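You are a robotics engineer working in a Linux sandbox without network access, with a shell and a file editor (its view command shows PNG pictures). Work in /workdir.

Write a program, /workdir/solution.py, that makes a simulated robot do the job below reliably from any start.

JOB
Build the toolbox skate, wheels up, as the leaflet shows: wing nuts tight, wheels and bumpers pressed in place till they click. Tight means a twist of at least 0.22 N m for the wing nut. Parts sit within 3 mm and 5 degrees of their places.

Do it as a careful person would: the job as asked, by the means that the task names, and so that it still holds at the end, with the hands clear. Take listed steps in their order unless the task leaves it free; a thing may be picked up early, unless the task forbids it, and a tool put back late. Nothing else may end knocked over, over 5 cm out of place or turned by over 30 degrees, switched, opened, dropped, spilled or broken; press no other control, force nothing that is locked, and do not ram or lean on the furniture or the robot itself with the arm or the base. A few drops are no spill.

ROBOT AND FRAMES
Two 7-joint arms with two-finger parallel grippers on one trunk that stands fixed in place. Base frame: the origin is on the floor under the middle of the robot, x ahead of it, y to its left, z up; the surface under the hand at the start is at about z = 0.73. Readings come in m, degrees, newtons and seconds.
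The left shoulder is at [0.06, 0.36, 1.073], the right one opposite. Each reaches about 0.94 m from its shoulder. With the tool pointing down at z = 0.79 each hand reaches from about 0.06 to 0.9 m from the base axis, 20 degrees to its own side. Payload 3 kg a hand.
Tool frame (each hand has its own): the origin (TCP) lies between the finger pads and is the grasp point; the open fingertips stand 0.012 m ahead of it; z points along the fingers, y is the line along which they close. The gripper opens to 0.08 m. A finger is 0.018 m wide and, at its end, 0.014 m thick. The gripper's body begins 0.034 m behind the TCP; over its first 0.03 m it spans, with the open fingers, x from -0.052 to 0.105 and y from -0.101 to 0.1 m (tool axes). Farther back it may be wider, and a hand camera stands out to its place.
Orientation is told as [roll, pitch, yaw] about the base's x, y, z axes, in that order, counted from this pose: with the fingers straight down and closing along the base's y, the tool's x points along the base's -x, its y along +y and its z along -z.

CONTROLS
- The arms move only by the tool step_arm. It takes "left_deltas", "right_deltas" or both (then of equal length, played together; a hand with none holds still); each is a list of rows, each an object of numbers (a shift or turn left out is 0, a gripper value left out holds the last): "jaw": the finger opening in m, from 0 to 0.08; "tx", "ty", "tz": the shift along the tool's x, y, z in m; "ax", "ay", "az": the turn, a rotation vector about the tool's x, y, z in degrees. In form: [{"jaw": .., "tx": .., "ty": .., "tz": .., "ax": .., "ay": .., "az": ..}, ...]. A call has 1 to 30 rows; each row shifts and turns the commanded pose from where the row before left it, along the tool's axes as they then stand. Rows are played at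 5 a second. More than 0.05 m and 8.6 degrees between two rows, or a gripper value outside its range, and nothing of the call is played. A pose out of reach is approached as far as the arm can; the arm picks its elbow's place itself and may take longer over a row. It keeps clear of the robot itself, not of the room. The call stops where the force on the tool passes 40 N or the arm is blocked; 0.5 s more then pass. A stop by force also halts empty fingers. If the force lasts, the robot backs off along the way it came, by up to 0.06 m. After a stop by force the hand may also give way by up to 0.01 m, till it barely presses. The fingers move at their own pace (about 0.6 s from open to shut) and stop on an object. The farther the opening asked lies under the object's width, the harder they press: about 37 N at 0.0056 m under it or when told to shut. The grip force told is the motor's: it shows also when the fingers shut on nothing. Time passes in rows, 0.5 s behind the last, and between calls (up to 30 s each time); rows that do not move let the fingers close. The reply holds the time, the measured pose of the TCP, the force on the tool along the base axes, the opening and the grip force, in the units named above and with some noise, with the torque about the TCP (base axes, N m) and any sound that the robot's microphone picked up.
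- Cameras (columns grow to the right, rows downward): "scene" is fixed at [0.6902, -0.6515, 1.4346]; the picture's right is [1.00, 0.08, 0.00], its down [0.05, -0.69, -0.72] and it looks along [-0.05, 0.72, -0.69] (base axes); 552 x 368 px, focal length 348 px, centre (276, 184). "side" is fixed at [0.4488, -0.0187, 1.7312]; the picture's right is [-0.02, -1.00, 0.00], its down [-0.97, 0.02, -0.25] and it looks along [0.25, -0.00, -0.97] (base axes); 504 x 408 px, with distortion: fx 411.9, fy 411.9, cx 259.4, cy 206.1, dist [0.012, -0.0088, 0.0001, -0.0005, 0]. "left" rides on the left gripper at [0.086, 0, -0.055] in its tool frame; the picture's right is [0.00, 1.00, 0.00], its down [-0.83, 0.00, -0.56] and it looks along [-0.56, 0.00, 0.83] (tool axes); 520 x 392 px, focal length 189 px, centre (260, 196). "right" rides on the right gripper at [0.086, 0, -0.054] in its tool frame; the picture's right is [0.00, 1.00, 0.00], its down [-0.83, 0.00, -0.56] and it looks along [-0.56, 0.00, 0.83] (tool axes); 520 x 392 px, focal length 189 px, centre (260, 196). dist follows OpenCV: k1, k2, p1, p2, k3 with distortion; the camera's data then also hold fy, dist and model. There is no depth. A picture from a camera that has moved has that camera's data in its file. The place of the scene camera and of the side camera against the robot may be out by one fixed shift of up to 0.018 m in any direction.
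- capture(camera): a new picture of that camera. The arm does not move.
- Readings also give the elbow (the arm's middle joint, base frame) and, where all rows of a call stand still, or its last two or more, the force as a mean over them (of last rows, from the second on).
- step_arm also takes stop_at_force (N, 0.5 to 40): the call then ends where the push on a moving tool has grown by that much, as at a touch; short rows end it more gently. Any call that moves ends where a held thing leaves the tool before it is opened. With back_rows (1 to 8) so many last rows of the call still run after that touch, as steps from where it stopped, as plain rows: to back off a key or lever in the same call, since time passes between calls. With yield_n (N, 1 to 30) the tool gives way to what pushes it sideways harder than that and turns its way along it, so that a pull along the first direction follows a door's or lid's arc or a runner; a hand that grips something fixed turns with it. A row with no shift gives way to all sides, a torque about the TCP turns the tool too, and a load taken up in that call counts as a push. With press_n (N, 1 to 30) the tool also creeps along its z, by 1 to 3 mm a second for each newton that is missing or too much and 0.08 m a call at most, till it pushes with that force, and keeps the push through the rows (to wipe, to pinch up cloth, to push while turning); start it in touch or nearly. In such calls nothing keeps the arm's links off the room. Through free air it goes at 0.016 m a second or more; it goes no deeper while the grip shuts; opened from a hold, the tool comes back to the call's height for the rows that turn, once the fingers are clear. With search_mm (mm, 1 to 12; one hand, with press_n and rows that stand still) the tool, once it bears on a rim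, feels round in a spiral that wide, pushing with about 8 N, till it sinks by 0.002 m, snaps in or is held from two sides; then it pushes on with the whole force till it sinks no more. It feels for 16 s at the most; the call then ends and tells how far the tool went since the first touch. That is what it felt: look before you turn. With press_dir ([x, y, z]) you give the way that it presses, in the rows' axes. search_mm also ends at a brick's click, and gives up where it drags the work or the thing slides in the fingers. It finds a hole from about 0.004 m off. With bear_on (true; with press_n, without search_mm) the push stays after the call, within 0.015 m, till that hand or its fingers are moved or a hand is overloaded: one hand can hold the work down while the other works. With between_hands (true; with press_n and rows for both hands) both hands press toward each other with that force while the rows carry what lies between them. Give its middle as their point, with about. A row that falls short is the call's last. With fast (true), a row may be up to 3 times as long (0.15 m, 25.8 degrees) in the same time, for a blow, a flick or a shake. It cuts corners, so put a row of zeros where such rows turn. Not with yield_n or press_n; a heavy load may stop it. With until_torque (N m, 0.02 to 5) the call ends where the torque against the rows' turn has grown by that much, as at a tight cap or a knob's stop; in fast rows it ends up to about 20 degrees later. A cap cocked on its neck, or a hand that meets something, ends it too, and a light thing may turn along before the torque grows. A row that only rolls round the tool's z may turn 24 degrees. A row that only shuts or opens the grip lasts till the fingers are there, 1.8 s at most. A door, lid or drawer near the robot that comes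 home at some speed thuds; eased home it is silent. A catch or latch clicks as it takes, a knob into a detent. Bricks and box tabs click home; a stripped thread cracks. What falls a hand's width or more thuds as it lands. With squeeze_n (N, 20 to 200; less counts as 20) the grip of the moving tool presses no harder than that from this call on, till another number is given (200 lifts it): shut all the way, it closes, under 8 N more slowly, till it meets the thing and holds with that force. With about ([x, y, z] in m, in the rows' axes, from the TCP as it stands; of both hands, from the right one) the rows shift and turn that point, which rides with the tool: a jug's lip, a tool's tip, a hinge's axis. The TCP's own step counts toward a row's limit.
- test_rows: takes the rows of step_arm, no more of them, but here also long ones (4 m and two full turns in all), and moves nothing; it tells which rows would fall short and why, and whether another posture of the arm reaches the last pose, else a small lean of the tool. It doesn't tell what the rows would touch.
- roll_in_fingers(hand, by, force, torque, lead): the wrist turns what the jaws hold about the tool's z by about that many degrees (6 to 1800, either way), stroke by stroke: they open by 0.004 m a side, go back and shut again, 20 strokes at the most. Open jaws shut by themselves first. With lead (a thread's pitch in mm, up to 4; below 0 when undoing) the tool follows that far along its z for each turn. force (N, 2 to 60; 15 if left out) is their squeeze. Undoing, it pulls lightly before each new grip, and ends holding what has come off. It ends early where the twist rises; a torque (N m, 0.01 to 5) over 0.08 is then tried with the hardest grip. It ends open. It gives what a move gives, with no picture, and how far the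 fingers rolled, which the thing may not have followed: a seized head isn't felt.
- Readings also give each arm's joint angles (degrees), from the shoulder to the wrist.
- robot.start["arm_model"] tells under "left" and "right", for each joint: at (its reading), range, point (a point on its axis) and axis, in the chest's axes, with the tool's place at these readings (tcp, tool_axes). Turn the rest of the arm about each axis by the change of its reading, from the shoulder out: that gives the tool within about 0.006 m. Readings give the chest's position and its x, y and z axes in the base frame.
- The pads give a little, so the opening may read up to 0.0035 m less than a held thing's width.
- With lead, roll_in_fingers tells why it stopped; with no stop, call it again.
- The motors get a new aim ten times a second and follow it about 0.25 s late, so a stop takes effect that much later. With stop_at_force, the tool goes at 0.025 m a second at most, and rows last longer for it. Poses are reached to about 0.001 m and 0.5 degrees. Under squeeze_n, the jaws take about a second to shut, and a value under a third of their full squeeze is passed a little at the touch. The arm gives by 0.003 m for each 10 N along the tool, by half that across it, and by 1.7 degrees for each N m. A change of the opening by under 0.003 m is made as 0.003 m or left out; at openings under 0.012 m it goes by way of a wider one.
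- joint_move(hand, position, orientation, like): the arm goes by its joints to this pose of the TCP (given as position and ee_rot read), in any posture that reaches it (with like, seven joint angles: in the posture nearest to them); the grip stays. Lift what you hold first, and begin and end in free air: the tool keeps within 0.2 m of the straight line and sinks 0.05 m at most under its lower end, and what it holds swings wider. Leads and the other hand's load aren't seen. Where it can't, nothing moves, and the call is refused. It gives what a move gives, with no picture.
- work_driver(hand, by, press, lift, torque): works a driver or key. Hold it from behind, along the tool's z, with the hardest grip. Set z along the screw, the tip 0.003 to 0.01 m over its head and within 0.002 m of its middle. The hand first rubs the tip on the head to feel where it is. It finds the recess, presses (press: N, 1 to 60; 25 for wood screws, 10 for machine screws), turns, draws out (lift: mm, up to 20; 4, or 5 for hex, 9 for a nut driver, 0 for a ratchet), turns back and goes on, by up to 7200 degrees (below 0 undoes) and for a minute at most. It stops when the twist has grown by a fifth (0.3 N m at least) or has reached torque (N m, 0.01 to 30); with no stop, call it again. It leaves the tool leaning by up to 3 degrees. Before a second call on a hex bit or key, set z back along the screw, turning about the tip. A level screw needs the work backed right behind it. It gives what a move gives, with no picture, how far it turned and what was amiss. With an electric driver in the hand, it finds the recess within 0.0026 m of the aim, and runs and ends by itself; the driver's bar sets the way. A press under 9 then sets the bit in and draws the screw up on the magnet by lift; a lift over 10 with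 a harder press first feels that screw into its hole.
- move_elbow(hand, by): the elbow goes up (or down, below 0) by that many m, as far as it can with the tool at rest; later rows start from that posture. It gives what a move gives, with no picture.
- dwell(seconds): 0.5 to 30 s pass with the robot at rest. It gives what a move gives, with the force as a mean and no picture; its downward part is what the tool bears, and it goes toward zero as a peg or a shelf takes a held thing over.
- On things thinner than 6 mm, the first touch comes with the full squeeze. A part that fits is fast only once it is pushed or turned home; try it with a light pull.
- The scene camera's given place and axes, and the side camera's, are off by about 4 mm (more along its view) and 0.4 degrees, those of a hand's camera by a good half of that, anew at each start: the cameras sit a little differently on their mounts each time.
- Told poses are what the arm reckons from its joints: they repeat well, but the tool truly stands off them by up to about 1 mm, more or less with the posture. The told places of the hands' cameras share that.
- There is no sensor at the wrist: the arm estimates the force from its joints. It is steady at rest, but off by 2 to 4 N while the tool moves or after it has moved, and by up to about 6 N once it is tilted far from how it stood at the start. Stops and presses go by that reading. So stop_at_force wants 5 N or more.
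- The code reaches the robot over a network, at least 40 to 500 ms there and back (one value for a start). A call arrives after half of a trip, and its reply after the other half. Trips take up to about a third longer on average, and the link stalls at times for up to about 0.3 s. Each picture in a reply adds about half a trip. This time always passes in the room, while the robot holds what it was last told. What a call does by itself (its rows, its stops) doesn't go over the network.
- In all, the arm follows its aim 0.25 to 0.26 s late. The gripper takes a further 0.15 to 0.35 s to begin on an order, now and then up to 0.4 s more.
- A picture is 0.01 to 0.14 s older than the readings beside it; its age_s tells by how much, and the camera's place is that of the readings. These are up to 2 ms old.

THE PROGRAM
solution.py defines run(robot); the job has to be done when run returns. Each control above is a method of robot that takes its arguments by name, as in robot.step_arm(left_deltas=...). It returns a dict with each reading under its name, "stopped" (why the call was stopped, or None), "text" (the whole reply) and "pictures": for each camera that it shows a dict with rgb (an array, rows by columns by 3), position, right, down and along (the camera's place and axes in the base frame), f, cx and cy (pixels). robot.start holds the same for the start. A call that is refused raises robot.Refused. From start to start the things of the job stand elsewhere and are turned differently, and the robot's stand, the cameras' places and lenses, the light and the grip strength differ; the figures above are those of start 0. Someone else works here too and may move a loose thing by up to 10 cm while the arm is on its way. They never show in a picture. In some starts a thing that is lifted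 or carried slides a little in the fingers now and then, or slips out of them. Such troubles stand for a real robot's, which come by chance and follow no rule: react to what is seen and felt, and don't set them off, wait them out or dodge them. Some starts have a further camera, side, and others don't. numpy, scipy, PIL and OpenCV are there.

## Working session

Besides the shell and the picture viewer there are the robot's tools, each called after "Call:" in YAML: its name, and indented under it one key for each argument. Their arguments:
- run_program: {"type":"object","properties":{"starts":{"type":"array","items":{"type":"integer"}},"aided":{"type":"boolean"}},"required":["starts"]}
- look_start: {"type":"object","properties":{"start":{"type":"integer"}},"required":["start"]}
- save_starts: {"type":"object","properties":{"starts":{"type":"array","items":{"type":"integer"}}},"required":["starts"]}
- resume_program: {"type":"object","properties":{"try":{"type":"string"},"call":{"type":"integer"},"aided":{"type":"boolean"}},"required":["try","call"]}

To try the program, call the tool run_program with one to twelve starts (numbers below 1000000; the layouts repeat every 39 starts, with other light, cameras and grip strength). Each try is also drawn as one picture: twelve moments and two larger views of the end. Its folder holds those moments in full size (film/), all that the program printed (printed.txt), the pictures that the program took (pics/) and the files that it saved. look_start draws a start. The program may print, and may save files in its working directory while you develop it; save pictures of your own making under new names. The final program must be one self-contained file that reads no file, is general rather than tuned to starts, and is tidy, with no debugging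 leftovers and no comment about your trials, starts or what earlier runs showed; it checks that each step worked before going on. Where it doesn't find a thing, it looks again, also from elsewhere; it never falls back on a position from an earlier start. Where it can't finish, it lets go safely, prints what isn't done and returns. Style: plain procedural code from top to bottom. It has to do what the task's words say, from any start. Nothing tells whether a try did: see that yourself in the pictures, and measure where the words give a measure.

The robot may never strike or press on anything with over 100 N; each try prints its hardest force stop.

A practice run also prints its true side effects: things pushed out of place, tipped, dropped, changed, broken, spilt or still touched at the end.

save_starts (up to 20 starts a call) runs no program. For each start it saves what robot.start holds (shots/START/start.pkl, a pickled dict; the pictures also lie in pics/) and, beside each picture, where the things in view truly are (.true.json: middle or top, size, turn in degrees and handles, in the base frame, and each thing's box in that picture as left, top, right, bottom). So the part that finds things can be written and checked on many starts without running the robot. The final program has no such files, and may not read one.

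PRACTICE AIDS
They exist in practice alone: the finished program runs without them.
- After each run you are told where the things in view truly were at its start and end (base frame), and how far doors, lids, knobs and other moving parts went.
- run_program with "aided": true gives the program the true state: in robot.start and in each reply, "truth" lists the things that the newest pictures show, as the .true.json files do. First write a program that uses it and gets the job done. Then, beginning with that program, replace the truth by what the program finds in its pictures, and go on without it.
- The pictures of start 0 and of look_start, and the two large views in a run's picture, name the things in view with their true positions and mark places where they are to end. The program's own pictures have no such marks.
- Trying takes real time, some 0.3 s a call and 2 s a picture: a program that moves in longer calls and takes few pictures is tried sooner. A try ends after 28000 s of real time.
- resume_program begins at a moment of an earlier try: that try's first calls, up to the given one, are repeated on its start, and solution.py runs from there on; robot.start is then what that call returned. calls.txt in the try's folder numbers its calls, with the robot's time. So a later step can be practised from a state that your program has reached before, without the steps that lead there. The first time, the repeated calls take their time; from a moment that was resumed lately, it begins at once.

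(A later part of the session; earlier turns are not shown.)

```bash
cd /workdir && cat src/e_move.py
```

```text
# ---------------------------------------------------------------- moving

def tool(hand):
    return frame(state["reply"][hand + "_position"], *state["reply"][hand + "_ee_rot"]) @ DOWN


def opening_of(hand):
    return state["reply"][hand + "_gripper_width"]


def command(name, **arguments):
    """Gives the robot an order that moves it; tells why that was stopped, if it was."""
    try:
        state["reply"] = getattr(state["robot"], name)(**arguments)
    except state["robot"].Refused as refusal:
        raise Failed(f"refused: {refusal}") from None
    state["heard"] += str(state["reply"].get("heard") or "")
    return state["reply"]["stopped"]


def play(hand, rows, **options):
    for first in range(0, len(rows), 30):
        stopped = command("step_arm", **{hand + "_deltas": rows[first:first + 30]}, **options)
        if stopped:
            return stopped
    return None


def rows_along(poses):
    rows = []
    for here, there in zip(poses, poses[1:]):
        step = inv(here) @ there
        values = np.r_[step[:3, 3], Rotation.from_matrix(step[:3, :3]).as_rotvec(degrees=True)]
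        rows.append(dict(zip(("tx", "ty", "tz", "ax", "ay", "az"), map(float, values))))
    return rows


def straight(start, goal, step=0.04):
    """Poses from start to goal, both included."""
    turn = Rotation.from_matrix(start[:3, :3].T @ goal[:3, :3]).as_rotvec()
    n = int(np.ceil(max(distance(start, goal) / step, angle(start, goal) / 8, 1)))
    return [shifted(start @ twist(np.r_[0, 0, 0, turn * i / n]), (goal - start)[:3, 3] * i / n) for i in range(n + 1)]


def move(hand, goal, step=0.04, **options):
    return play(hand, rows_along(straight(tool(hand), goal, step)), **options)


def settle(hand, goal, within):
    """Brings the tool to a near pose in free air. Small corrections are made short, as the joints stick and slip."""
    for _ in range(3):
        off = (goal - tool(hand))[:3, 3]
        if norm(off * (1, 1, 0.5)) < within and angle(tool(hand), goal) < 0.8:
            break
        if move(hand, shifted(goal, -unit(off) * 0.3 * norm(off) * (norm(off) < 2 * MM)), 0.02):
            raise Failed("the arm was stopped")
    if distance(tool(hand), goal) > 3 * MM or angle(tool(hand), goal) > 2:
        raise Failed("the arm fell short")


def set_jaws(hand, opening, **options):
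    play(hand, [{"jaw": float(np.clip(opening, 0, 0.08))}], **options)


def leaning(z):
    """The smallest turn that takes straight down into the direction z."""
    axis = np.cross((0, 0, -1), z)
    return twist(np.r_[0, 0, 0, unit(axis) * np.arctan2(norm(axis), -z[2])])


def crossing(start, goal, via, extra_turn, step):
    """Poses of a way between two poses over a via point; lean, spin and height change evenly."""
    spins = [inv(leaning(pose[:3, 2])) @ pose @ inv(DOWN) for pose in (start, goal)]
    first, last = (yaw_of(spin) for spin in spins)
    turn = (last - first + 180) % 360 - 180
    turn -= extra_turn * np.sign(turn)
    corners = np.array([start[:2, 3], via, goal[:2, 3]])
    marks = np.cumsum(np.r_[0, norm(np.diff(corners, axis=0), axis=1) + 1e-9])
    lean = np.degrees(np.arccos(np.clip(start[:3, 2] @ goal[:3, 2], -1, 1)))
    n = int(np.ceil(max(marks[-1] / step, abs(goal - start)[2, 3] / 0.025, np.hypot(turn, 1.1 * lean) / 7.5, 1)))
    poses = []
    for s in np.linspace(0, 1, n + 1):
        between = start + s * (goal - start)
        x, y = (np.interp(s * marks[-1], marks, values) for values in corners.T)
        poses.append(shifted(leaning(unit(between[:3, 2])) @ frame(yaw=first + s * turn) @ DOWN, (x, y, between[2, 3])))
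    return np.array(poses)


def via_points(hand, start, goal, room, laden):
    """Points to pass over, the best first. A laden hand keeps to the bare table, where a fall does no harm."""
    a, b = start[:2, 3], goal[:2, 3]
    inward = unit(state["shoulder"][hand][:2] - (a + b) / 2)
    points = (a + b) / 2 + np.outer((0, 0.06, -0.07, 0.14), inward)
    if not laden:
        return points
    ticks = np.arange(-0.28, 0.281, 0.04)
    grid = (a + b) / 2 + box(ticks, ticks, [0])[:, :2]
    harm = 1 + smooth(np.clip(room["heights"] - TABLE, 0, 0.03) / (3 * MM) + np.float32(20) * ~state["table"], 14)
    costs = 0
    for end in (a, b):
        cells = cell_of(end + (grid - end) * np.linspace(0.02, 0.98, 25)[:, None, None])
        costs = costs + harm[cells[..., 0], cells[..., 1]].mean(0) * norm(grid - end, axis=1)
    return np.vstack([grid[np.argsort(costs)[:12:2]], points])


def over_things(poses, boxes, tops, gap):
    """The poses, raised where the hand needs it to pass over things, with gentle slopes."""
    points = np.vstack([box(*(np.linspace(a, b, 2 + int((b - a) / 0.016)) for a, b in sides)) for sides in boxes])
    needed = np.array([pose[2, 3] + gap - height_over(tops, apply(pose, points)).min() for pose in poses])
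    apart = abs(np.arange(len(poses)) - np.arange(len(poses))[:, None])
    heights = np.maximum(needed - 0.02 * np.maximum(apart - 1, 0), poses[:, 2, 3] - 0.025 * apart).max(1)
    return shifted(poses, np.outer(heights - poses[:, 2, 3], (0, 0, 1)))


def plan_way(hand, start, goal, boxes, room, laden):
    """A free way from pose to pose: up, across and down. Parts are carried low and slowly."""
    spin_low, spin_high = state["spin range"][hand]
    tops = dict(heights=cv2.dilate(room["heights"], disc(4)))
    vias = via_points(hand, start, goal, room, laden)
    for gap in (0.011 if laden else 0.016, 0.04, 0.08, 0.13):
        for via in vias:
            for extra_turn in (0, 360):
                poses = crossing(start, goal, via, extra_turn, 0.02 if laden else 0.04)
                if laden:
                    poses[1:-1, 2, 3] = min(start[2, 3], goal[2, 3])
                poses = over_things(poses, boxes, tops, gap)
                stretch, roll, bend, spin, _ = posture(hand, poses)
                limit = max(FULL_STRETCH, stretch[0], stretch[-1]) + 1 * MM
                if (abs(np.diff(spin)).max() > 60 or stretch.max() > limit or stretch.min() < 0.235
                        or spin[1:].min() < spin_low or spin[1:].max() > spin_high
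                        or bend[1:].min() < 10 or abs(roll[1:]).max() > 130):
                    continue
                if all(clearance(hand, pose[None], boxes, room)[0] > 4 * MM for pose in poses):
                    return straight(start, poses[0], 0.02), list(poses), straight(poses[-1], goal, 0.02)
    raise Failed("no free way")


def parked(hand):
    return distance(tool(hand), state["rest"][hand]) < 0.05


def travel(hand, goal, opening=None):
    """Takes the hand, and what it holds, to a pose in free air. The other hand makes room first."""
    if goal is not state["rest"][hand]:
        park(HANDS[hand == "left"])
    held = state["held"] if state["held"] and state["held"]["hand"] == hand else None
    boxes = hand_boxes(max(opening_of(hand), opening or 0), held)
    rows = []
    for leg in plan_way(hand, tool(hand), goal, boxes, make_room(things_about()), held is not None):
        if distance(leg[0], leg[-1]) > 0.1 * MM or len(leg) > 2 or angle(leg[0], leg[-1]) > 0.1:
            rows += rows_along(leg) + [{}]
    if opening is not None:
        rows += [{}] * max(5 - len(rows), 0)
        rows[min(2, len(rows) - 5)]["jaw"] = float(opening)
    stopped = play(hand, rows)
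    if stopped:
        raise Failed(stopped)
    if goal is not state["rest"][hand] and abs(elbow_swing(hand)) > 25:
        note("elbow", elbow_swing(hand), state["reply"][hand + "_joint angles"])
        command("move_elbow", hand=hand, by=0.3)
        note("elbow", elbow_swing(hand), state["reply"][hand + "_joint angles"], (tool(hand) - goal)[:3, 3] / MM)
    if distance(tool(hand), goal) > 0.03 or angle(tool(hand), goal) > 8:
        raise Failed("the arm fell short")


def elbow_swing(hand):
    """How far the elbow has swung aside from its highest place (degrees)."""
    shoulder = state["shoulder"][hand]
    line = unit(posture(hand, tool(hand)[None])[4][0, 1] - shoulder)
    across, elbow = unit(np.cross((0, 0, 1), line)), state["reply"][hand + "_elbow"] - shoulder
    return np.degrees(np.arctan2(elbow @ across, elbow @ np.cross(line, across)))


def wound_up(hand, limit):
    """Whether the shoulder's joints have turned against each other, as they do over many moves."""
    return abs(state["reply"][hand + "_joint angles"][2]) > limit


def park(hand):
    """Takes an empty hand out of the way and unwinds its arm there."""
    rest = state["rest"][hand]
    if not parked(hand):
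        try:
            travel(hand, rest)
        except Failed:
            move(hand, raised(tool(hand), max(TABLE + 0.16 - tool(hand)[2, 3], 0)))
    if wound_up(hand, 25) or not parked(hand):
        note("unwind", state["reply"][hand + "_joint angles"])
        command("joint_move", hand=hand, position=rest[:3, 3].tolist(), orientation=[0, 0, float(yaw_of(rest @ DOWN))],
                like=[-40, 0, 0, 140, 0, 46, -30])
        note("unwound", state["reply"][hand + "_joint angles"])
    if not parked(hand):
        raise Failed(f"the {hand} arm is in the way")


def look(hand):
    picture = state["robot"].capture(camera=hand)["pictures"][hand]
    view = make_view(picture, hand, opening_of(hand))
    if hand in state["table colour"]:
        add_colours(view)
    return view


# ---------------------------------------------------------------- looking round

def lookouts(hand):
    """Tool poses that show the deck and this hand's side of the table from four sides."""
    side = 1 if hand == "left" else -1
    spots = [(-0.07, 0.20, 0.23, 18, 0), (0.12, 0.2, 0.19, -14, -10), (-0.03, 0.16, 0.17, 0, -85),
             (-0.12, 0.08, 0.20, 0, -185)]
    centre = np.r_[state["deck"][:2, 3], TABLE]
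    poses = []
    for x, y, z, pitch, yaw in spots:
        pose = frame(centre + (x, side * y, z), pitch=pitch, yaw=side * yaw) @ DOWN
        inward = unit((state["shoulder"][hand] - pose[:3, 3]) * (1, 1, 0))
        steps = np.array([shifted(pose, inward * 0.02 * i) for i in range(10)])
        poses.append(steps[np.argmin(strain(hand, steps) + np.arange(10) * 0.01)])
    return poses


def look_from(hand, poses):
    views = []
    for pose in poses:
        try:
            travel(hand, pose, 0.08)
        except Failed:
            continue
        views.append(look(hand))
    return views


def views_of(point, height, count):
    """Pictures of a point on the table from several sides, by the hand that is best placed for it."""
    hand = min(HANDS, key=lambda hand: norm(state["shoulder"][hand] - point) + 0.12 * parked(hand))
    inward = unit((state["shoulder"][hand] - point) * (1, 1, 0))
    room, boxes = make_room(things_about()), hand_boxes(0.08)
    sights = []
    for yaw in range(0, 360, 20):
        poses = np.array([frame(np.r_[point[:2], TABLE + height + rise] + pull * inward) @ leaning((0, 0, -1) - lean * inward)
                          @ frame(yaw=yaw) @ DOWN
                          for pull, lean in ((0, 0), (0.03, 0), (0.04, 0.25), (0.08, 0.25), (0.13, 0.4)) for rise in (0, 0.04)])
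        seen = (inv(poses @ state["mount"][hand]) @ np.r_[point, 1])[:, :3]
        poses = poses[(abs(seen[:, 0]) < 0.9 * seen[:, 2]) & (abs(seen[:, 1] / seen[:, 2] - 0.25) < 0.55) & (strain(hand, poses) < 4)]
        sights += list(poses[clearance(hand, poses, boxes, room) > 0.02][:1]) if len(poses) else []
    if not sights:
        return []
    eyes = unit((np.array(sights) @ state["mount"][hand])[:, :3, 3] - point)
    chosen = max(combinations(range(len(sights)), min(count, len(sights))),
                 key=lambda some: min(0.6, *(norm(eyes[i] - eyes[j]) for i, j in combinations(some, 2)), 1)
                 - sum(angle(sights[i], tool(hand)) for i in some) / 5000)
    poses = np.array(sights)[list(chosen)]
    spins = posture(hand, poses)[3]
    return look_from(hand, poses[np.argsort(spins * np.sign(spins.mean() - state["reply"][hand + "_joint angles"][6]))])


def search(kind, around=None):
    """Looks for the missing parts of a kind: round a point, or else all over the table."""
    if around is not None:
        views = views_of(around, 0.15, 2)
    else:
        views = [view for hand in sorted(HANDS, key=parked) for view in look_from(hand, lookouts(hand))]
    views = unexplained(kind, views)
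    spots = colour_spots(kind, views, 12, around) if views else []
    found = [(*fit_resting(kind, views, spot), spot) for spot in spots]
    for score, pose, spot in sorted(found, key=lambda item: -item[0])[:3 if around is not None else 8]:
        if missing(kind) <= 0:
            break
        note("spot", kind, spot, score)
        if score < 0.68 or over_deck(spot):
            near = unexplained(kind, views_of(spot, 0.085, 3))
            if len(near) < 2:
                continue
            resting_score, resting_pose = fit_resting(kind, near, spot)
            score, pose = fit_tumbled(kind, near, spot)
            note("tumbled", resting_score, score, middle_of(kind, pose) * 1000, tilt_of(pose))
            if resting_score > score - 0.04:
                score, pose = resting_score, resting_pose
        if score > SURE:
            add_part(kind, score, pose)


def over_deck(point, margin=0.02):
    return (abs(apply(inv(state["deck"]), point)[:2]) < np.add((0.075, 0.17), margin)).all()


def begin(robot):
    start, model = robot.start, robot.start["arm_model"]
    state.clear()
    state.update({
        "robot": robot, "reply": start, "heard": "", "held": None, "lost at": None, "loose": [], "calibrated": set(),
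        "deck": None, "tray": None, "leaflet": None, "table colour": {}, "failures": [],
        "clutter": np.zeros(GRID.shape[:2], bool), "table": np.ones(GRID.shape[:2], bool),
        "mounted": {kind: [] for kind in KINDS}, "mount error": {hand: np.eye(4) for hand in HANDS},
        "shoulder": {hand: np.add(model[hand]["point"][0], start["chest position"]) for hand in HANDS},
        "spin range": {hand: model[hand]["range"][6] for hand in HANDS},
        "spin sense": {hand: np.sign(model[hand]["axis"][6][2]) for hand in HANDS},
        "rest": {hand: frame((0.42, side * 0.66, 0.98), yaw=side * 10) @ DOWN for hand, side in zip(HANDS, (1, -1))},
    })
    state["mount"] = {hand: inv(tool(hand)) @ told_camera(start["pictures"][hand]) for hand in HANDS}
    return [make_view(start["pictures"][hand], hand, opening_of(hand)) for hand in HANDS]


def survey(first_views):
    """Finds the deck, corrects both cameras on it, and finds everything else. Tells whether there is a deck."""
    state["deck"] = find_deck(first_views)
    for hand in HANDS:
        if state["deck"] is None:
            side = 1 if hand == "left" else -1
            first_views += look_from(hand, [frame((0.5, side * y, 1.02), pitch=10) @ DOWN for y in (0.3, 0.05)])
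            state["deck"] = find_deck(first_views)
    if state["deck"] is None:
        return False
    views = []
    for hand in HANDS[::-1]:
        own = [view for view in first_views if view["hand"] == hand] + look_from(hand, lookouts(hand))
        calibrate(own)
        learn_table_colour(own)
        views += own
    for view in views:
        add_colours(view)
    map_table(views)
    state["tray"] = find_tray(views)
    state["leaflet"] = find_leaflet(views)
    for kind in ("fork", "wheel", "bumper", "wing nut"):
        list_parts(kind, views)
    map_clutter()
    return True
```

```bash
cd /workdir && cat src/f_plan.py src/h_run.py
```

```text
# ---------------------------------------------------------------- choosing grips

def grip(centre, width, tilt=0, closing=0, back=0, mounts=False, base=np.eye(4)):
    """The tool's pose on a part: closing along its y, or turned from there, and tilted about that line."""
    pose = base @ frame(np.array(centre) * MM, pitch=tilt, yaw=closing) @ DOWN @ frame((0, 0, -back * MM))
    return dict(pose=pose, held=pose, width=width * MM, span=width * MM, mounts=mounts, slant=0.35)


def tip_depth(tilt):
    """How far under the TCP the tilted fingers end (mm)."""
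    return 12 * np.cos(np.radians(tilt)) + 9 * abs(np.sin(np.radians(tilt)))


def low_grip(width, tilt, closing=0, mounts=False, base=np.eye(4)):
    """A grip with the fingertips just over the part's foot."""
    return grip((0, 0, tip_depth(tilt) + 2.5), width, tilt, closing, 0, mounts, base)


def leaning_grip(tilt, closing, lean):
    """A grip on a fork's cheeks from one side, for more reach; the fork rights itself as the jaws shut."""
    straight_on = grip((0, 0, 20), 36, tilt, closing, mounts=True)
    pose = frame((0, 0, 24.5 * MM), roll=lean) @ frame(pitch=tilt, yaw=closing) @ DOWN
    return dict(straight_on, pose=pose, span=42 * MM)


TILTS = (0, 8, -8, 16, -16, 24, -24, 32, -32, 40, -40, 48, -48)
GRIPS = {
    # By the cheeks, and by the tail of a fork that lies on its side.
    "fork": [grip((0, 0, 20), 36, tilt, closing, 4, abs(tilt) < 35) for closing in (0, 180) for tilt in TILTS]
    + [leaning_grip(tilt, closing, lean) for closing in (0, 180) for tilt in (0, 16, -16) for lean in (15, -15)]
    + [dict(grip((0, 0, 0), 3.5, 0, closing, base=frame((-0.042, 0.013 * side, 1.75 * MM), roll=-90 * side)),
            span=8 * MM, slant=0.6) for side in (1, -1) for closing in (0, 180)],
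    # By the hub, by the wing tips, askew so that the jaws turn it, and by the wing tips of a nut on its side.
    "wing nut": [low_grip(17, tilt, 0, tilt == 0) for tilt in TILTS] + [low_grip(35, tilt, 90) for tilt in TILTS]
    + [dict(low_grip(17, tilt), pose=low_grip(17, tilt, closing)["pose"], span=26 * MM)
       for tilt in TILTS[:1] + TILTS[5:] for closing in (15, -15, 30, -30, 45, -45)]
    + [dict(grip((0, tip_depth(90 - tilt) - 6.8, 16.5 if tilt < 80 else 12), 29, k * tilt, k * 90), span=35 * MM)
       for tilt in (40, 48, 56, 70, 90) for k in (1, -1)],
    # By the sides over the axle, and across the tread.
    "wheel": [grip((0, 0, 22.5), 23, closing=90, mounts=True, base=frame(pitch=90))]
    + [grip((0, 0, 0), 50, tilt, 0, 3, abs(tilt) > 75) for tilt in TILTS + (53, -53, 58, -58, 68, -68, 80, -80, 90)],
    # From its top, from its side, and from its foot.
    "bumper": [low_grip(34, tilt, 0, abs(tilt) < 35) for tilt in TILTS + (56, -56)] + [grip((0, 0, 7), 34, 90)]
    + [low_grip(34, tilt, base=frame((0, 0, 14 * MM), roll=180)) for tilt in (0, 32, -32, 40, -40, 48, -48)],
}

# How to let go of a part: (cost, pose at that moment, pose it falls into, turns about the vertical).
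# A cost of 20 or more means that it has to be turned over further.
RELEASES = {
    "fork": [(0, resting("fork"), resting("fork"), range(0, 360, 45))]
    + [(2, resting("fork", roll=55 * k, height=7), resting("fork"), range(0, 360, 90)) for k in (1, -1)],
    "wing nut": [(0, resting("wing nut"), resting("wing nut"), range(0, 180, 45)),
                 (2, resting("wing nut", roll=18), resting("wing nut"), range(0, 360, 60)),
                 (20, resting("wing nut", roll=90), resting("wing nut", roll=90), range(0, 360, 60))],
    "wheel": [(cost, resting("wheel", pitch=pitch), resting("wheel", pitch=pitch), yaws)
              for cost, pitch, yaws in ((0, 90, range(0, 180, 30)), (20, 0, [0]))],
    "bumper": [(cost, resting("bumper", pitch=pitch), resting("bumper", pitch=pitch), yaws)
               for cost, pitch, yaws in ((0, 0, [0]), (20, 90, range(0, 360, 45)), (40, 180, [0]))],
}


def backed(pose, by):
    """The tool's pose on its way in: higher, with the pads staying in their planes."""
    return shifted(pose, unit((0, 0, 1) - pose[:3, 1] * pose[2, 1]) * by)


def squared(kind, pose):
    """The same part with its frame chosen, and small errors removed, so that the jaws can close level."""
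    if kind == "wheel" and pose[2, 2] < 0:
        pose = pose @ frame(roll=180)
    tilt, heading = tilt_of(pose), np.degrees(np.arctan2(pose[1, 2], pose[0, 2]))
    if kind == "wing nut" and 65 < tilt < 115:
        return frame(pose[:3, 3], roll=90, yaw=heading + 90)
    if kind in ("fork", "wing nut"):
        return frame(pose[:3, 3], yaw=yaw_of(pose)) if tilt < 4 else pose
    tilt = next((level for level in (0, 90, 180) if abs(tilt - level) < 5), tilt)
    return frame(pose[:3, 3], pitch=tilt, yaw=heading if tilt % 180 else 0)


def grip_options(hand, kind, pose, room, among=None, purpose="take"):
    """For each grip with which the hand can take, put or mount a part at this pose: (cost, tool pose, jaw opening)."""
    threading = purpose == "mount" and kind == "wing nut"
    turned = pose @ (SPINS if threading else SYMMETRIES[kind])
    spin_now = state["reply"][hand + "_joint angles"][6]
    options = {}
    for number, choice in enumerate(GRIPS[kind]):
        if (among is not None and number not in among) or (purpose == "mount" and not choice["mounts"]):
            continue
        poses = turned @ choice["pose" if purpose == "take" else "held"]
        poses = poses[(poses[:, 2, 2] < -0.5) & (abs(poses[:, 2, 1]) < choice["slant"])]
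        if not len(poses):
            continue
        spin = posture(hand, poses)[3]
        costs = (strain(hand, poses) + (180 - tilt_of(poses)) / (20 if purpose == "mount" else 30)
                 + 8 * np.minimum(abs(poses[:, 2, 1]), 0.35) + abs(spin - spin_now) / 400)
        if threading:
            middle = spin - 90 * state["spin sense"][hand]
            costs += strain(hand, poses @ frame(yaw=180)) + ((middle - np.mean(state["spin range"][hand])) / 40) ** 2
        for i in np.argsort(costs):
            if costs[i] >= options.get(number, (np.inf,))[0]:
                break
            for spare, extra in ((12 * MM, 0), (7 * MM, 0.7)):
                opening = choice["span" if purpose == "take" else "width"] + spare
                way_in = [backed(poses[i], back) for back in ((0, 0.015, 0.03) if abs(poses[i, 2, 1]) > 0.05 else (0,))]
                gap = clearance(hand, np.array(way_in), hand_boxes(opening), room).min()
                cost = costs[i] + extra + max(5 * MM - gap, 0) / (2.5 * MM)
                if gap > 0.5 * MM and cost < options.get(number, (np.inf,))[0]:
                    options[number] = (cost, poses[i], opening)
                if gap > 3 * MM or gap < -3 * MM:
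                    break
    return options


def free_spots(kind, without):
    """Places on the bare table, the roomiest and handiest first."""
    taken = make_room(things_about(without))["heights"] > TABLE + 1 * MM
    free = cv2.distanceTransform((state["table"] & ~taken).astype(np.uint8), cv2.DIST_L2, 5) * CELL
    handy = norm((GRID - (state["deck"][0, 3] - 0.16, state["deck"][1, 3] / 2)) * (1, 0.6), axis=2)
    merit = (1 + np.minimum(free, 0.11) - 0.25 * handy) * (free > (0.07 if kind == "fork" else 0.05))
    return peaks(merit, 14, 55, 0.5)


def plan_set_down(part, hand, takes, mounts):
    """Where to set a part down with one of the grips in takes, so that it is best taken again."""
    kind = part["kind"]
    room = make_room(things_about(part))
    spots = free_spots(kind, part)
    best = None
    for rank, release, rest, yaws in RELEASES[kind]:
        for order, (x, y) in enumerate(spots):
            if best and best["cost"] < rank + 0.25 * order + 3:
                break
            for yaw in yaws:
                place = frame((x, y, 0), yaw=yaw)
                puts = grip_options(hand, kind, place @ release, room, takes, "put")
                if not puts:
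                    continue
                number = min(puts, key=lambda n: puts[n][0] + takes[n][0])
                cost = rank + 0.25 * order + puts[number][0] + takes[number][0]
                if best and cost > best["cost"]:
                    continue
                cost += onward_cost(kind, place @ rest, room, mounts) if rank < 20 else upending_cost(kind, place @ rest, room)
                if not best or cost < best["cost"]:
                    best = dict(cost=cost, part=part, hand=hand, grip=number, take=takes[number], put=puts[number],
                                place=None, release=place @ release, rest=place @ rest)
    return best


def onward_cost(kind, pose, room, mounts):
    """What it costs to take a part from here and mount it."""
    costs = [15]
    for hand in HANDS:
        places = [options for (own, _), options in mounts.items() if own == hand]
        takes = grip_options(hand, kind, pose, room, {number for options in places for number in options})
        costs += [takes[n][0] + options[n][0] for options in places for n in options if n in takes]
    return min(costs)


def upending_cost(kind, pose, room):
    """What it costs to take a part from here with a grip tilted enough to turn it over."""
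    steep = [n for n, choice in enumerate(GRIPS[kind]) if 0.55 < abs(choice["pose"][2, 2]) < 0.7]
    return min([15] + [option[0] for hand in HANDS for option in grip_options(hand, kind, pose, room, steep).values()])


def mount_options(kind):
    room = make_room(things_about())
    return {(hand, place): grip_options(hand, kind, state["deck"] @ PLACES[kind][place], room, purpose="mount")
            for hand in HANDS for place in range(4) if place not in state["mounted"][kind]}


def plan_drag(part):
    """How to slide a part that no grip reaches into the open, with the shut fingers pressed on it."""
    kind = part["kind"]
    touches = box((-60, -48), (-9, 0, 9), [3.5]) * MM if kind == "fork" and tilt_of(part["pose"]) < 30 else None
    top = np.r_[middle_of(kind, part["pose"])[:2], apply(part["pose"], SHAPES[kind]["corners"])[:, 2].max()]
    leans = np.array([frame(pitch=tilt, yaw=heading) @ DOWN @ frame((9 * MM * np.sign(tilt), 0, -12 * MM))
                      for heading in range(0, 360, 15) for tilt in range(-48, 49, 8)])
    poses = np.vstack([shifted(leans, touch + (0, 0, 1.5 * MM))
                       for touch in ([top] if touches is None else apply(part["pose"], touches))])
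    room, room_without = make_room(things_about()), make_room(things_about(part))
    for hand in sorted(HANDS, key=lambda hand: norm(state["shoulder"][hand] - top)):
        costs = strain(hand, poses) + (180 - tilt_of(poses)) / 30
        for pose in poses[np.argsort(costs)[:np.isfinite(costs).sum()]]:
            if clearance(hand, pose[None], hand_boxes(0), room)[0] < 1 * MM:
                continue
            boxes = hand_boxes(0, dict(kind=kind, grip=inv(raised(part["pose"], 5 * MM)) @ pose))
            inward = unit((state["shoulder"][hand] - top) * (1, 1, 0))
            for length, aside in ((length, aside) for length in (0.09, 0.06, 0.035) for aside in (0, 25, -25, 50, -50)):
                shift = apply(frame(yaw=aside), inward * length)
                way = np.array(straight(pose, shifted(pose, shift), 0.015)[1:])
                if clearance(hand, way, boxes, room_without).min() > 0:
                    return dict(part=part, hand=hand, grip=None, place=None, cost=0, touch=pose, shift=shift)
    return None


def failures_at(part):
    """The hands and grips that have failed on a part where it now lies."""
    middle = middle_of(part["kind"], part["pose"])
    return [way for kind, at, way in state["failures"] if kind == part["kind"] and norm(at - middle) < 0.025]


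def plan_among(parts, mounts):
    """The best errand with one of these parts: straight to a place, or else to a better spot on the table."""
    direct, indirect = [], []
    for part in parts:
        room, failed = make_room(things_about(part)), failures_at(part)
        for hand in HANDS:
            takes = {n: (cost + 3 * failed.count((hand, n)), *rest) for n, (cost, *rest)
                     in grip_options(hand, part["kind"], squared(part["kind"], part["pose"]), room).items()}
            extra = 2 * len(failed) + 20 * max(0.45 - part["score"], 0) + 0.5 * parked(hand)
            if takes:
                indirect.append((min(option[0] for option in takes.values()) + extra, extra, part, hand, takes))
            for (own, place), puts in mounts.items():
                sole = not mounts[HANDS[hand == "left"], place]
                way = distance(part["pose"], state["deck"] @ PLACES[part["kind"]][place])
                direct += [dict(cost=takes[n][0] + puts[n][0] + extra - 1.5 * sole + 2 * way, part=part, hand=hand, grip=n,
                                take=takes[n], put=puts[n], place=place) for n in puts if own == hand and n in takes]
    best = min(direct, key=lambda plan: plan["cost"], default=None)
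    for least, extra, part, hand, takes in sorted(indirect, key=lambda item: item[0])[:3]:
        if not best or best["cost"] > least + 5.5:
            plan = plan_set_down(part, hand, takes, mounts)
            if plan and (not best or plan["cost"] + extra + 3.5 < best["cost"]):
                best = dict(plan, cost=plan["cost"] + extra + 3.5)
    return best


def plan_next(kind):
    """The next errand for a kind. Parts that fell on the deck come first, as they may be in the way;
    then far parts, while the arms can still reach low over the deck."""
    mounts = mount_options(kind)
    parts = [part for part in state["loose"] if part["kind"] == kind]
    fresh = [part for part in parts if len(failures_at(part)) < 2]
    fallen = [part for part in fresh if over_deck(middle_of(kind, part["pose"]), 0)]
    far = [part for part in fresh if all(norm((part["pose"][:3, 3] - state["shoulder"][hand])[:2]) > 0.8 for hand in HANDS)]
    for some, may_drag in ((fallen, False), (far, kind == "fork"), (parts, True)):
        plan = plan_among(some, mounts)
        for part in some if may_drag else []:
            plan = plan or plan_drag(part)
        if plan:
            return plan
    return None


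# ---------------------------------------------------------------- the job

def put_aside():
    """Sets the held part down on the table, to take it afresh."""
    held = state["held"]
    plan = plan_set_down(held, held["hand"], {held["number"]: (0, None, None)}, mount_options(held["kind"]))
    if plan is None:
        raise Failed(f"no place to set the {held['kind']} down")
    set_down(plan)


def run_errand(plan):
    part = plan["part"]
    note("PLAN", part["kind"], plan["hand"], plan["place"], plan["grip"], plan["cost"], middle_of(part["kind"], part["pose"]))
    try:
        if plan["grip"] is None:
            drag(plan)
        else:
            take(plan)
            set_down(plan) if plan["place"] is None else mount(plan)
    except Failed:
        state["failures"].append((part["kind"], middle_of(part["kind"], part["pose"]), (plan["hand"], plan["grip"])))
        raise


def advance(kind):
    """Does the next thing that is needed to get a kind mounted."""
    held = state["held"]
    if held and holding(held["hand"], held["width"]):
        put_aside()
    elif held:
        state["lost at"] = tool(held["hand"])[:3, 3]
        let_go(held["hand"], held["opening"])
    elif state["lost at"] is not None:
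        around, state["lost at"] = np.r_[state["lost at"][:2], TABLE + 0.01], None
        search(kind, around)
    else:
        plan = plan_next(kind)
        if plan:
            run_errand(plan)
        else:
            note("LOOK")
            state["loose"] = [part for part in state["loose"] if part["kind"] != kind]
            search(kind)


def run(robot):
    if not survey(begin(robot)):
        print("Not done: the deck was not found.")
        return
    for kind in KINDS:
        for _ in range(30):
            if len(state["mounted"][kind]) == 4:
                break
            try:
                advance(kind)
            except Failed as trouble:
                note("FAILED", trouble)
        if len(state["mounted"][kind]) < 4:
            break
    for hand in HANDS:
        park(hand)
```

```bash
cd /workdir && cat src/g_handle.py; cat w/logger.py w/tail.py w/build.sh
```

```text
# ---------------------------------------------------------------- taking and setting down

def note(*words):
    pass


def nearby(point, without=None, within=0.25):
    """The parts near a point, which may hide what lies behind them."""
    return [(kind, pose) for kind, pose in known_parts(without) if norm(middle_of(kind, pose) - point) < within]


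def in_front(view, kind, pose, without=None):
    """A copy of the view without the parts that stand between the camera and this one."""
    eye, middle = camera(view)[:3, 3], middle_of(kind, pose)
    return hiding(view, [(other, at) for other, at in nearby(middle, without)
                         if 0.015 < norm(middle_of(other, at) - middle)
                         and norm(middle_of(other, at) - eye) < norm(middle - eye)])


def refind(part, view):
    """Fits a loose part afresh in a near view. Tells whether it is still about where it was."""
    kind, pose = part["kind"], part["pose"]
    view = in_front(view, kind, pose, part)
    level = kind != "wheel" and tilt_of(pose) < 2
    pivot = frame(middle_of(kind, pose))
    turned = [pivot @ frame(yaw=yaw) @ inv(pivot) @ pose for yaw in range(-12, 13, 4)]
    score, pose = best_fit(kind, turned, [view], 8, 1, (4, 4, 0.3, 0.3, 0.3, 6) if level else (4, 4, 0.7, 4, 4, 5), 2)
    note("refind", kind, score, (middle_of(kind, pose) - middle_of(kind, part["pose"])) / MM, angle(pose, part["pose"]))
    if score > SURE:
        part.update(pose=pose, score=score)
    return score > SURE


def holding(hand, width):
    """Whether the jaws press on a thing of about this width."""
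    return (max(width - 7 * MM, 1 * MM) < opening_of(hand) < width + 6.5 * MM
            and state["reply"][hand + "_finger_force"] > 1.5)


def forget(part):
    """Strikes a part off the list; it is then looked for where it last was."""
    state["loose"] = [other for other in state["loose"] if other is not part]
    state["lost at"] = middle_of(part["kind"], part["pose"])


def take(plan):
    """Hovers over the part, looks at it once more, and grips it."""
    hand, part, (_, pose, opening) = plan["hand"], plan["part"], plan["take"]
    kind, choice = part["kind"], GRIPS[part["kind"]][plan["grip"]]
    travel(hand, backed(pose, 0.05), opening)
    if not refind(part, look(hand)):
        forget(part)
        raise Failed(f"the {kind} is not where it was seen")
    room = make_room(things_about(part))
    poses = squared(kind, part["pose"]) @ SYMMETRIES[kind] @ choice["pose"]
    poses = poses[(angle(poses, pose) < 25) & (abs(poses[:, 2, 1]) < choice["slant"] + 0.03)]
    poses = poses[np.argsort(angle(poses, pose) + 30 * abs(poses[:, 2, 1]))]
    poses = poses[(clearance(hand, poses, hand_boxes(opening), room) > -0.5 * MM)
                  & (posture(hand, poses)[0] < FULL_STRETCH + 1 * MM)]
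    if not len(poses):
        raise Failed(f"the grip does not suit the {kind} as it lies")
    pose = poses[0]
    settle(hand, backed(pose, 0.05), 2.5 * MM)
    rows = rows_along(straight(tool(hand), backed(pose, 0.045), 0.005) + straight(backed(pose, 0.045), pose, 0.005)[1:])
    forget(part)
    if play(hand, rows, stop_at_force=10) and distance(tool(hand), pose) > 2 * MM:
        note("met", (tool(hand) - pose)[:3, 3] / MM, state["reply"][hand + "_force"])
        move(hand, backed(pose, 0.05), 0.02)
        raise Failed(f"the fingers met something over the {kind}")
    settle(hand, pose, 1.3 * MM)
    set_jaws(hand, SOFT_GRIP if kind == "bumper" else 0)
    note("grip", kind, opening_of(hand) / MM, state["reply"][hand + "_finger_force"], (tool(hand) - pose)[:3, 3] / MM)
    if not holding(hand, choice["width"]):
        set_jaws(hand, opening)
        move(hand, backed(pose, 0.05), 0.02)
        raise Failed(f"the jaws missed the {kind}")
    state["lost at"] = None
    state["held"] = dict(hand=hand, kind=kind, width=choice["width"], opening=opening, number=plan["grip"],
                         grip=choice["held"])


def drag(plan):
    """Presses the shut fingers on a part and slides it along the table."""
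    hand, part = plan["hand"], plan["part"]
    before = middle_of(part["kind"], part["pose"])
    travel(hand, raised(plan["touch"], 0.05), 0)
    found = refind(part, look(hand))
    forget(part)
    if not found:
        raise Failed(f"the {part['kind']} is not where it was seen")
    touch = shifted(plan["touch"], np.clip(middle_of(part["kind"], part["pose"]) - before, -3 * MM, 3 * MM) * (1, 1, 0))
    move(hand, raised(touch, 0.01), 0.01, stop_at_force=10)
    note("touch", lower(hand, touch, 9 * MM, 5) / MM)
    rows = rows_along(straight(tool(hand), shifted(tool(hand), plan["shift"]), 5 * MM))
    play(hand, rows, press_n=5, press_dir=(-tool(hand)[2, :3]).tolist())
    note("dragged", state["reply"][hand + "_force"], (tool(hand) - touch)[:3, 3] / MM)
    move(hand, raised(tool(hand), 0.05), 0.02)
    state["lost at"] = before + plan["shift"]


def measure_grip(view):
    """Measures how the held part sits in the fingers, since it may have slid."""
    held = state["held"]
    kind, at = held["kind"], view["tool"]
    expected = at @ inv(held["grip"])
    if not holding(held["hand"], held["width"]):
        raise Failed(f"the {kind} has left the fingers")
    roll = 12 if kind == "wing nut" else 0.3
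    pose = fit(kind, expected, [view], (2, 1, 0.5, 0.3, 0.7, roll), (5, 4, 3, 2, 1.5), at)
    score = support(kind, pose, [view])
    tilted = [at @ frame(pitch=pitch) @ inv(held["grip"]) for pitch in range(-24, 25, 6)]
    slid = [fit(kind, start, [view], (3, 1, 3, 0.3, 6, roll), (5, 4, 3, 2, 1.5), at)
            for start in [pose] + match(kind, tilted, [view], 12, 1, at[:3, ::2][:, :2].T)[:3]]
    other_score, other = max(((support(kind, other, [view]), other) for other in slid), key=lambda item: item[0])
    show = lambda p: np.r_[(inv(at) @ p - inv(at) @ expected)[:3, 3] / MM, Rotation.from_matrix(
        (inv(at) @ p @ inv(expected) @ at)[:3, :3]).as_rotvec(degrees=True)]
    note("in hand", kind, score, show(pose), other_score, show(other))
    if other_score > score + 0.06:
        score, pose = other_score, other
    if score > 0.35:
        held["grip"] = inv(pose) @ at
    return score > 0.35


def aligned(kind, target, near):
    """The tool pose, nearest to a planned one, that brings the held part to the target."""
    turns = [frame(yaw=yaw) for yaw in np.arange(0, 360, 0.5)]
    if kind == "fork" or (kind == "wing nut" and tilt_of(target) > 5):
        turns = SYMMETRIES[kind]
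    elif kind == "wheel":
        turns += [frame(roll=180) @ turn for turn in turns]
    poses = target @ np.array(turns) @ state["held"]["grip"]
    return poses[angle(poses, near).argmin()]


def let_go(hand, opening):
    """Opens the jaws and draws the hand back."""
    state["held"] = None
    rows = rows_along(straight(tool(hand), backed(tool(hand), 0.045), 0.015))
    play(hand, [{"jaw": float(min(opening, 0.08))}] + rows + [{}])


def lower(hand, goal, beyond, force, step=1 * MM):
    """Goes down toward a pose, and a little beyond, till it bears. Tells how far over the pose it then is."""
    move(hand, raised(goal, -beyond), step, stop_at_force=force)
    if state["held"] and not holding(hand, state["held"]["width"]):
        raise Failed("the part has left the fingers")
    return tool(hand)[2, 3] - goal[2, 3]


def set_down(plan):
    hand, kind = plan["hand"], state["held"]["kind"]
    travel(hand, raised(aligned(kind, plan["release"], plan["put"][1]), 0.015))
    measure_grip(look(hand))
    goal = aligned(kind, plan["release"], plan["put"][1])
    settle(hand, raised(goal, 5 * MM), 2 * MM)
    over = lower(hand, goal, 5 * MM, 5, 0.8 * MM)
    note("set down", kind, over / MM)
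    state["loose"].append(dict(kind=kind, pose=plan["rest"], score=1))
    let_go(hand, max(plan["put"][2], opening_of(hand) + 7 * MM))


# ---------------------------------------------------------------- mounting

SOFT_GRIP = 32.3 * MM
THREAD_PITCH = 1.25 * MM
WING_ROOM = 42 * MM
TIGHT = 0.45
ENTRY = {"fork": 13.5 * MM, "wing nut": 10 * MM, "wheel": 12.5 * MM, "bumper": 12.3 * MM}


def deck_seen(view):
    """The deck as it lies against this hand here; the arm's own small errors change with its posture."""
    things = nearby(view["tool"][:3, 3], within=0.4)
    if state["held"]:
        things.append((state["held"]["kind"], view["tool"] @ inv(state["held"]["grip"])))
    view = hiding(view, things)
    deck = fit("deck", state["deck"], [view], (2, 2, 0.4, 0.05, 0.05, 0.2))
    if edge_support(view, "deck", deck)[0] < 0.35:
        deck = best_fit("deck", [state["deck"] @ frame(yaw=yaw) for yaw in range(-6, 7, 2)], [view], 20, 2,
                        (4, 4, 0.4, 0.05, 0.05, 2), 2, False)[1]
        deck = state["deck"] = deck if edge_support(view, "deck", deck)[0] > 0.5 else state["deck"]
    note("deck", edge_support(view, "deck", deck), (inv(state["deck"]) @ deck)[:3, 3] / MM)
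    return deck


def aim(plan):
    """Hovers over the place and sights part and deck. Gives the tool's pose with the part seated."""
    hand, kind = plan["hand"], state["held"]["kind"]
    hover = 0.04 if kind == "wheel" else ENTRY[kind] + 0.012
    goal = aligned(kind, state["deck"] @ PLACES[kind][plan["place"]], plan["put"][1])
    if distance(tool(hand), goal) > hover + 0.01 or angle(tool(hand), goal) > 10:
        travel(hand, raised(goal, hover))
    for _ in range(3):
        settle(hand, raised(goal, hover), 2.5 * MM)
        view = look(hand)
        measure_grip(view)
        before, goal = goal, aligned(kind, deck_seen(view) @ PLACES[kind][plan["place"]], plan["put"][1])
        if clearance(hand, goal[None], hand_boxes(state["held"]["width"]), make_room(things_about()))[0] < -2.5 * MM:
            raise Failed(f"the {kind} has slid too far in the fingers")
        if distance(before, goal) < 4 * MM and angle(before, goal) < 4:
            break
    settle(hand, raised(goal, hover if kind == "wheel" else ENTRY[kind] + 4 * MM), 0.6 * MM)
    return goal


def feel_in(hand, goal, force=10):
    """Feels round for the hole from where the part bears. Gives the goal as that has shifted it."""
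    down = tool(hand)[2, :3] * -1
    play(hand, [{}], press_n=force, search_mm=3, press_dir=[float(value) for value in down])
    note("search", (tool(hand) - goal)[:3, 3] / MM, state["reply"]["text"][-200:])
    return shifted(goal, (tool(hand) - goal)[:3, 3] * (1, 1, 0))


def seat_fork(hand, goal):
    over = lower(hand, goal, 4 * MM, 9, 2 * MM)
    note("fork over", over / MM)
    for _ in range(2):
        if over > 2 * MM:
            goal = feel_in(hand, goal)
            over = tool(hand)[2, 3] - goal[2, 3]
    return over < 2 * MM


def press_home(hand, goal):
    """Pushes a wheel or a bumper over its catch. Tells whether it clicked or sits at its depth."""
    state["heard"] = ""
    for force in (22, 31):
        over = lower(hand, goal, 18 * MM, force, 1.5 * MM)
        note("press", force, over / MM, state["heard"], state["reply"][hand + "_force"])
        if state["heard"]:
            break
    return bool(state["heard"]) or over < 0.5 * MM


def seat_wheel(hand, goal):
    over = lower(hand, goal, 0, 8, 3 * MM)
    note("wheel over", over / MM)
    if over > 8 * MM:
        return False
    return press_home(hand, goal)


def seat_bumper(hand, goal):
    over = lower(hand, goal, 0, 11, 1.5 * MM)
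    note("bumper over", over / MM)
    if over > 7 * MM:
        goal = feel_in(hand, goal, 12)
        if tool(hand)[2, 3] - goal[2, 3] > 7 * MM:
            return False
    set_jaws(hand, 0)
    return press_home(hand, goal)


def turned_about(pose, centre, degrees):
    """The pose turned clockwise, as seen from above, about a vertical line."""
    return frame(centre, yaw=-degrees) @ frame(-centre) @ pose


def start_thread(hand, goal):
    """Sets the nut on its stud and gives it half a turn. If a light pull then finds it caught, gives the
    tool's place on the stud's axis."""
    over = lower(hand, goal, -5 * MM, 6)
    note("nut over", over / MM)
    if over > 9.5 * MM:
        feel_in(hand, goal, 8)
    start = tool(hand)
    stud = (start @ inv(state["held"]["grip"]))[:3, 3]
    half_turn = [turned_about(start, stud, degrees) for degrees in np.linspace(0, 180, 23)]
    stopped = play(hand, rows_along(half_turn), press_n=6)
    low = tool(hand)
    note("nut turned", stopped, (low[2, 3] - goal[2, 3]) / MM, state["reply"][hand + "_force"])
    move(hand, raised(low, 8 * MM), 2 * MM)
    rise = tool(hand)[2, 3] - low[2, 3]
    note("nut pulled", rise / MM, state["reply"][hand + "_force"])
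    if not holding(hand, state["held"]["width"]):
        raise Failed("the wing nut has left the fingers")
    if rise < 2.5 * MM:
        return np.r_[(start + low)[:2, 3] / 2, low[2, 3]]
    play(hand, [{"tz": -0.015}] + [{"az": -22.5}] * 8)
    return None


def twist_felt(hand):
    return state["reply"][hand + "_torque"][2]


def turn_rows(degrees, pace):
    count = int(np.ceil(abs(degrees) / pace))
    return [{"az": float(degrees / count)}] * count


def tighten(hand, centre, seated):
    """Runs a started nut down in half turns, from half a turn on. Tells whether it then resists the twist."""
    last = yaw_of(tool(hand))
    height = min(centre[2] - seated, 8 * MM)
    play(hand, [{"jaw": WING_ROOM}])
    settle(hand, frame(np.r_[centre[:2], seated + height + 0.5 * MM], yaw=last + 180) @ DOWN, 0.6 * MM)
    turned = 180
    for stroke in range(24):
        if turned > 120:
            sink = float(np.clip(height, 0, THREAD_PITCH / 2))
            play(hand, [{"jaw": WING_ROOM}] * (stroke > 0) + turn_rows(-180, 22.5) + [{"tz": sink}, {"jaw": 0}])
            turned, height = turned - 180, height - sink
            if not holding(hand, state["held"]["width"]):
                return False
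        slack = twist_felt(hand)
        stopped = play(hand, turn_rows(180 - turned, 22.5 if height > 2 * MM else 12), until_torque=0.35)
        note("stroke", stroke, height / MM, slack, twist_felt(hand), opening_of(hand) / MM, state["reply"][hand + "_force"], stopped)
        for _ in range(6 if stopped else 0):
            play(hand, turn_rows(9, 4.5) + [{}] * 2)
            note("tight", twist_felt(hand) - slack, yaw_of(tool(hand)))
            if twist_felt(hand) - slack > TIGHT:
                return True
        turned = (last - yaw_of(tool(hand)) + 270) % 360 - 90
    return False


def seat_nut(hand, goal):
    centre = start_thread(hand, goal)
    if centre is None:
        return False
    if not tighten(hand, centre, goal[2, 3]):
        let_go(hand, WING_ROOM)
        state["lost at"] = centre
        raise Failed("the wing nut did not get tight")
    return True


def mount(plan):
    """Brings the held part to its place, seats it, lets go and checks it in a picture."""
    hand, kind = plan["hand"], state["held"]["kind"]
    seat = {"fork": seat_fork, "wing nut": seat_nut, "wheel": seat_wheel, "bumper": seat_bumper}[kind]
    for _ in range(3):
        goal = aim(plan)
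        if seat(hand, goal):
            pose = tool(hand) @ inv(state["held"]["grip"])
            let_go(hand, plan["put"][2])
            state["mounted"][kind].append(plan["place"])
            check_seat(kind, plan["place"], pose, look(hand))
            return
        move(hand, raised(goal, 0.03), 0.01)
    raise Failed(f"the {kind} did not go in")


def check_seat(kind, place, felt, view):
    target = deck_seen(view) @ PLACES[kind][place]
    if kind == "wing nut":
        target = target @ frame(yaw=np.degrees(np.arctan2(felt[1, 0], felt[0, 0])))
    view = in_front(view, kind, target)
    pose = fit(kind, target, [view], (1.5, 1.5, 2, 2, 2, 15 if kind == "wing nut" else 2))
    note("seat", kind, support(kind, pose, [view], False), (pose - target)[:3, 3] / MM, angle(pose, target))


import pickle as _pk, zlib as _zl
class Logged:
    def __init__(s, robot):
        s.r = robot; s.start = robot.start; s.Refused = robot.Refused; s.n = 0; s.f = open('log.pkl', 'wb')
        s.put('start', {}, robot.start)
    def put(s, name, k, r):
        r = dict(r); r.pop('text', None) if name == 'capture' else None
        r['pictures'] = {c: dict(p, rgb=cv2.imencode('.png', p['rgb'])[1]) for c, p in (r.get('pictures') or {}).items() if c in HANDS}
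        _pk.dump((s.n, name, k, r), s.f); s.f.flush()
    def note(s, what):
        _pk.dump((s.n, 'note', _zl.compress(_pk.dumps(what)), {}), s.f); s.f.flush()
    def __getattr__(s, name):
        def f(**k):
            r = getattr(s.r, name)(**k); s.n += 1; s.put(name, k, r); return r
        return f


def note(*words):
    def f(w):
        if isinstance(w, (float, np.floating)): return '%.2f' % w
        if isinstance(w, (np.ndarray, tuple, list)) and len(w) and isinstance(w[0], (float, np.floating)):
            return '[' + ' '.join(('%.3f' if words[0] in ('PLAN', 'spot') else '%.1f') % x for x in w) + ']'
        return str(w).replace('\n', ' ')[:70]
    print('%d %.0fs' % (state['robot'].n, state['reply']['time_s']), *map(f, words), file=state['robot'].txt, flush=True)
    if words[0] in ('PLAN', 'FAILED', 'LOOK'):
        state['robot'].note({k: v for k, v in state.items() if k not in ('robot', 'reply', 'bare')})
    if words[0] in ('FAILED', 'LOOK'):
        state['robot'].bad += 1
        if state['robot'].bad > MAXBAD: raise SystemExit('too many failures')


MAXBAD = 14
_run = run
def run(robot):
    robot = Logged(robot); robot.txt = open('notes.txt', 'w'); robot.bad = 0
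    try: _run(robot)
    except SystemExit as e: print(e)
    print({k: len(v) for k, v in state['mounted'].items()}, 'failures', robot.bad)
#!/bin/bash
# build.sh tail-files...
cd /workdir; cat src/[a-y]_*.py > solution.py
for f in "$@"; do cat $f >> solution.py; done
python3 -m py_compile solution.py && wc -l solution.py
```

Call:
run_program:
  starts: [2,5]

```text
start 2: the program ran to its end; ended at 975 s after 421 calls; force stops 0; side effects: none; picture: runs/011_start2/film.png
truly, at the start (base frame, m): wheel fork middle [0.92, 0.296, 0.751], turned 143.0 degrees; wheel fork middle [0.46, 0.327, 0.751], turned 65.0 degrees; wheel fork middle [0.781, 0.194, 0.751], turned 84.0 degrees; wheel fork middle [0.792, 0.352, 0.751], turned 29.0 degrees; wing nut middle [0.611, -0.297, 0.739], turned 164.0 degrees; wing nut middle [0.583, -0.385, 0.739], turned -9.0 degrees; wing nut middle [0.864, -0.33, 0.739], turned -30.0 degrees; wing nut middle [0.665, -0.254, 0.739], turned 71.0 degrees; skate wheel middle [0.758, -0.014, 0.749], turned 173.0 degrees; skate wheel middle [0.67, 0.251, 0.75], turned -113.0 degrees; skate wheel middle [0.79, -0.201, 0.75], turned -115.0 degrees; skate wheel middle [0.716, -0.393, 0.75], turned -162.0 degrees; corner bumper middle [0.491, -0.082, 0.737], turned -169.0 degrees; corner bumper middle [0.791, -0.408, 0.737], turned -13.0 degrees; corner bumper middle [0.761, -0.318, 0.737], turned 112.0 degrees; corner bumper middle [0.887, -0.245, 0.737], turned 99.0 degrees
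truly, at the end (base frame, m): wheel fork middle [0.92, 0.296, 0.751], turned 143.0 degrees; wheel fork middle [0.604, 0.078, 0.759], turned 0.0 degrees; wheel fork middle [0.686, 0.077, 0.759], turned 0.0 degrees; wheel fork middle [0.604, -0.097, 0.759], turned -180.0 degrees; wing nut middle [0.611, -0.297, 0.739], turned 164.0 degrees; wing nut middle [0.583, -0.385, 0.739], turned -9.0 degrees; wing nut middle [0.864, -0.33, 0.739], turned -30.0 degrees; wing nut middle [0.665, -0.254, 0.739], turned 71.0 degrees; skate wheel middle [0.758, -0.014, 0.749], turned 173.0 degrees; skate wheel middle [0.67, 0.251, 0.75], turned -113.0 degrees; skate wheel middle [0.79, -0.201, 0.75], turned -115.0 degrees; skate wheel middle [0.716, -0.393, 0.75], turned -162.0 degrees; corner bumper middle [0.491, -0.082, 0.737], turned -169.0 degrees; corner bumper middle [0.791, -0.408, 0.737], turned -13.0 degrees; corner bumper middle [0.761, -0.318, 0.737], turned 112.0 degrees; corner bumper middle [0.887, -0.245, 0.737], turned 99.0 degrees
too many failures
{'fork': 3, 'wing nut': 0, 'wheel': 0, 'bumper': 0} failures 15

start 5: the program ran to its end; ended at 1261 s after 473 calls; force stops 0; side effects: none; picture: runs/011_start5/film.png
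truly, at the start (base frame, m): wheel fork middle [0.387, 0.131, 0.751], turned -94.0 degrees; wheel fork middle [0.477, 0.342, 0.751], turned -114.0 degrees; wheel fork middle [0.619, 0.349, 0.751], turned 7.0 degrees; wheel fork middle [0.833, 0.423, 0.751], turned -38.0 degrees; wing nut middle [0.62, -0.335, 0.739], turned 173.0 degrees; wing nut middle [0.765, -0.141, 0.739], turned -146.0 degrees; wing nut middle [0.752, -0.354, 0.739], turned 162.0 degrees; wing nut middle [0.712, -0.236, 0.739], turned 80.0 degrees; skate wheel middle [0.734, 0.149, 0.76], turned -89.0 degrees; skate wheel middle [0.734, 0.079, 0.76], turned -89.0 degrees; skate wheel middle [0.735, -0.075, 0.756], turned 123.0 degrees; skate wheel middle [0.747, 0.27, 0.75], turned -47.0 degrees; corner bumper middle [0.387, -0.215, 0.737], turned -1.0 degrees; corner bumper middle [0.555, -0.246, 0.737], turned -134.0 degrees; corner bumper middle [0.846, -0.267, 0.737], turned 22.0 degrees; corner bumper middle [0.621, -0.222, 0.737], turned -152.0 degrees
truly, at the end (base frame, m): wheel fork middle [0.553, 0.125, 0.759], turned 0.0 degrees; wheel fork middle [0.554, -0.049, 0.759], turned -180.0 degrees; wheel fork middle [0.635, 0.125, 0.759], turned 0.0 degrees; wheel fork middle [0.636, -0.049, 0.759], turned 180.0 degrees; wing nut middle [0.554, -0.017, 0.751], turned -23.0 degrees; wing nut middle [0.636, 0.093, 0.751], turned -37.0 degrees; wing nut middle [0.636, -0.017, 0.751], turned 122.0 degrees; skate wheel middle [0.635, 0.151, 0.773], turned 1.0 degrees; skate wheel middle [0.635, -0.075, 0.773], turned 0.0 degrees; skate wheel middle [0.553, 0.151, 0.773], turned 0.0 degrees; skate wheel middle [0.554, -0.075, 0.773], turned 180.0 degrees; corner bumper middle [0.532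, -0.118, 0.752], turned -9.0 degrees; corner bumper middle [0.658, 0.192, 0.752], turned 168.0 degrees; corner bumper middle [0.525, 0.2, 0.751], turned -50.0 degrees; corner bumper middle [0.658, -0.12, 0.745], turned 118.0 degrees; ball bearing middle [0.635, 0.63, 0.739], turned 90.0 degrees
{'fork': 4, 'wing nut': 4, 'wheel': 4, 'bumper': 4} failures 3
```

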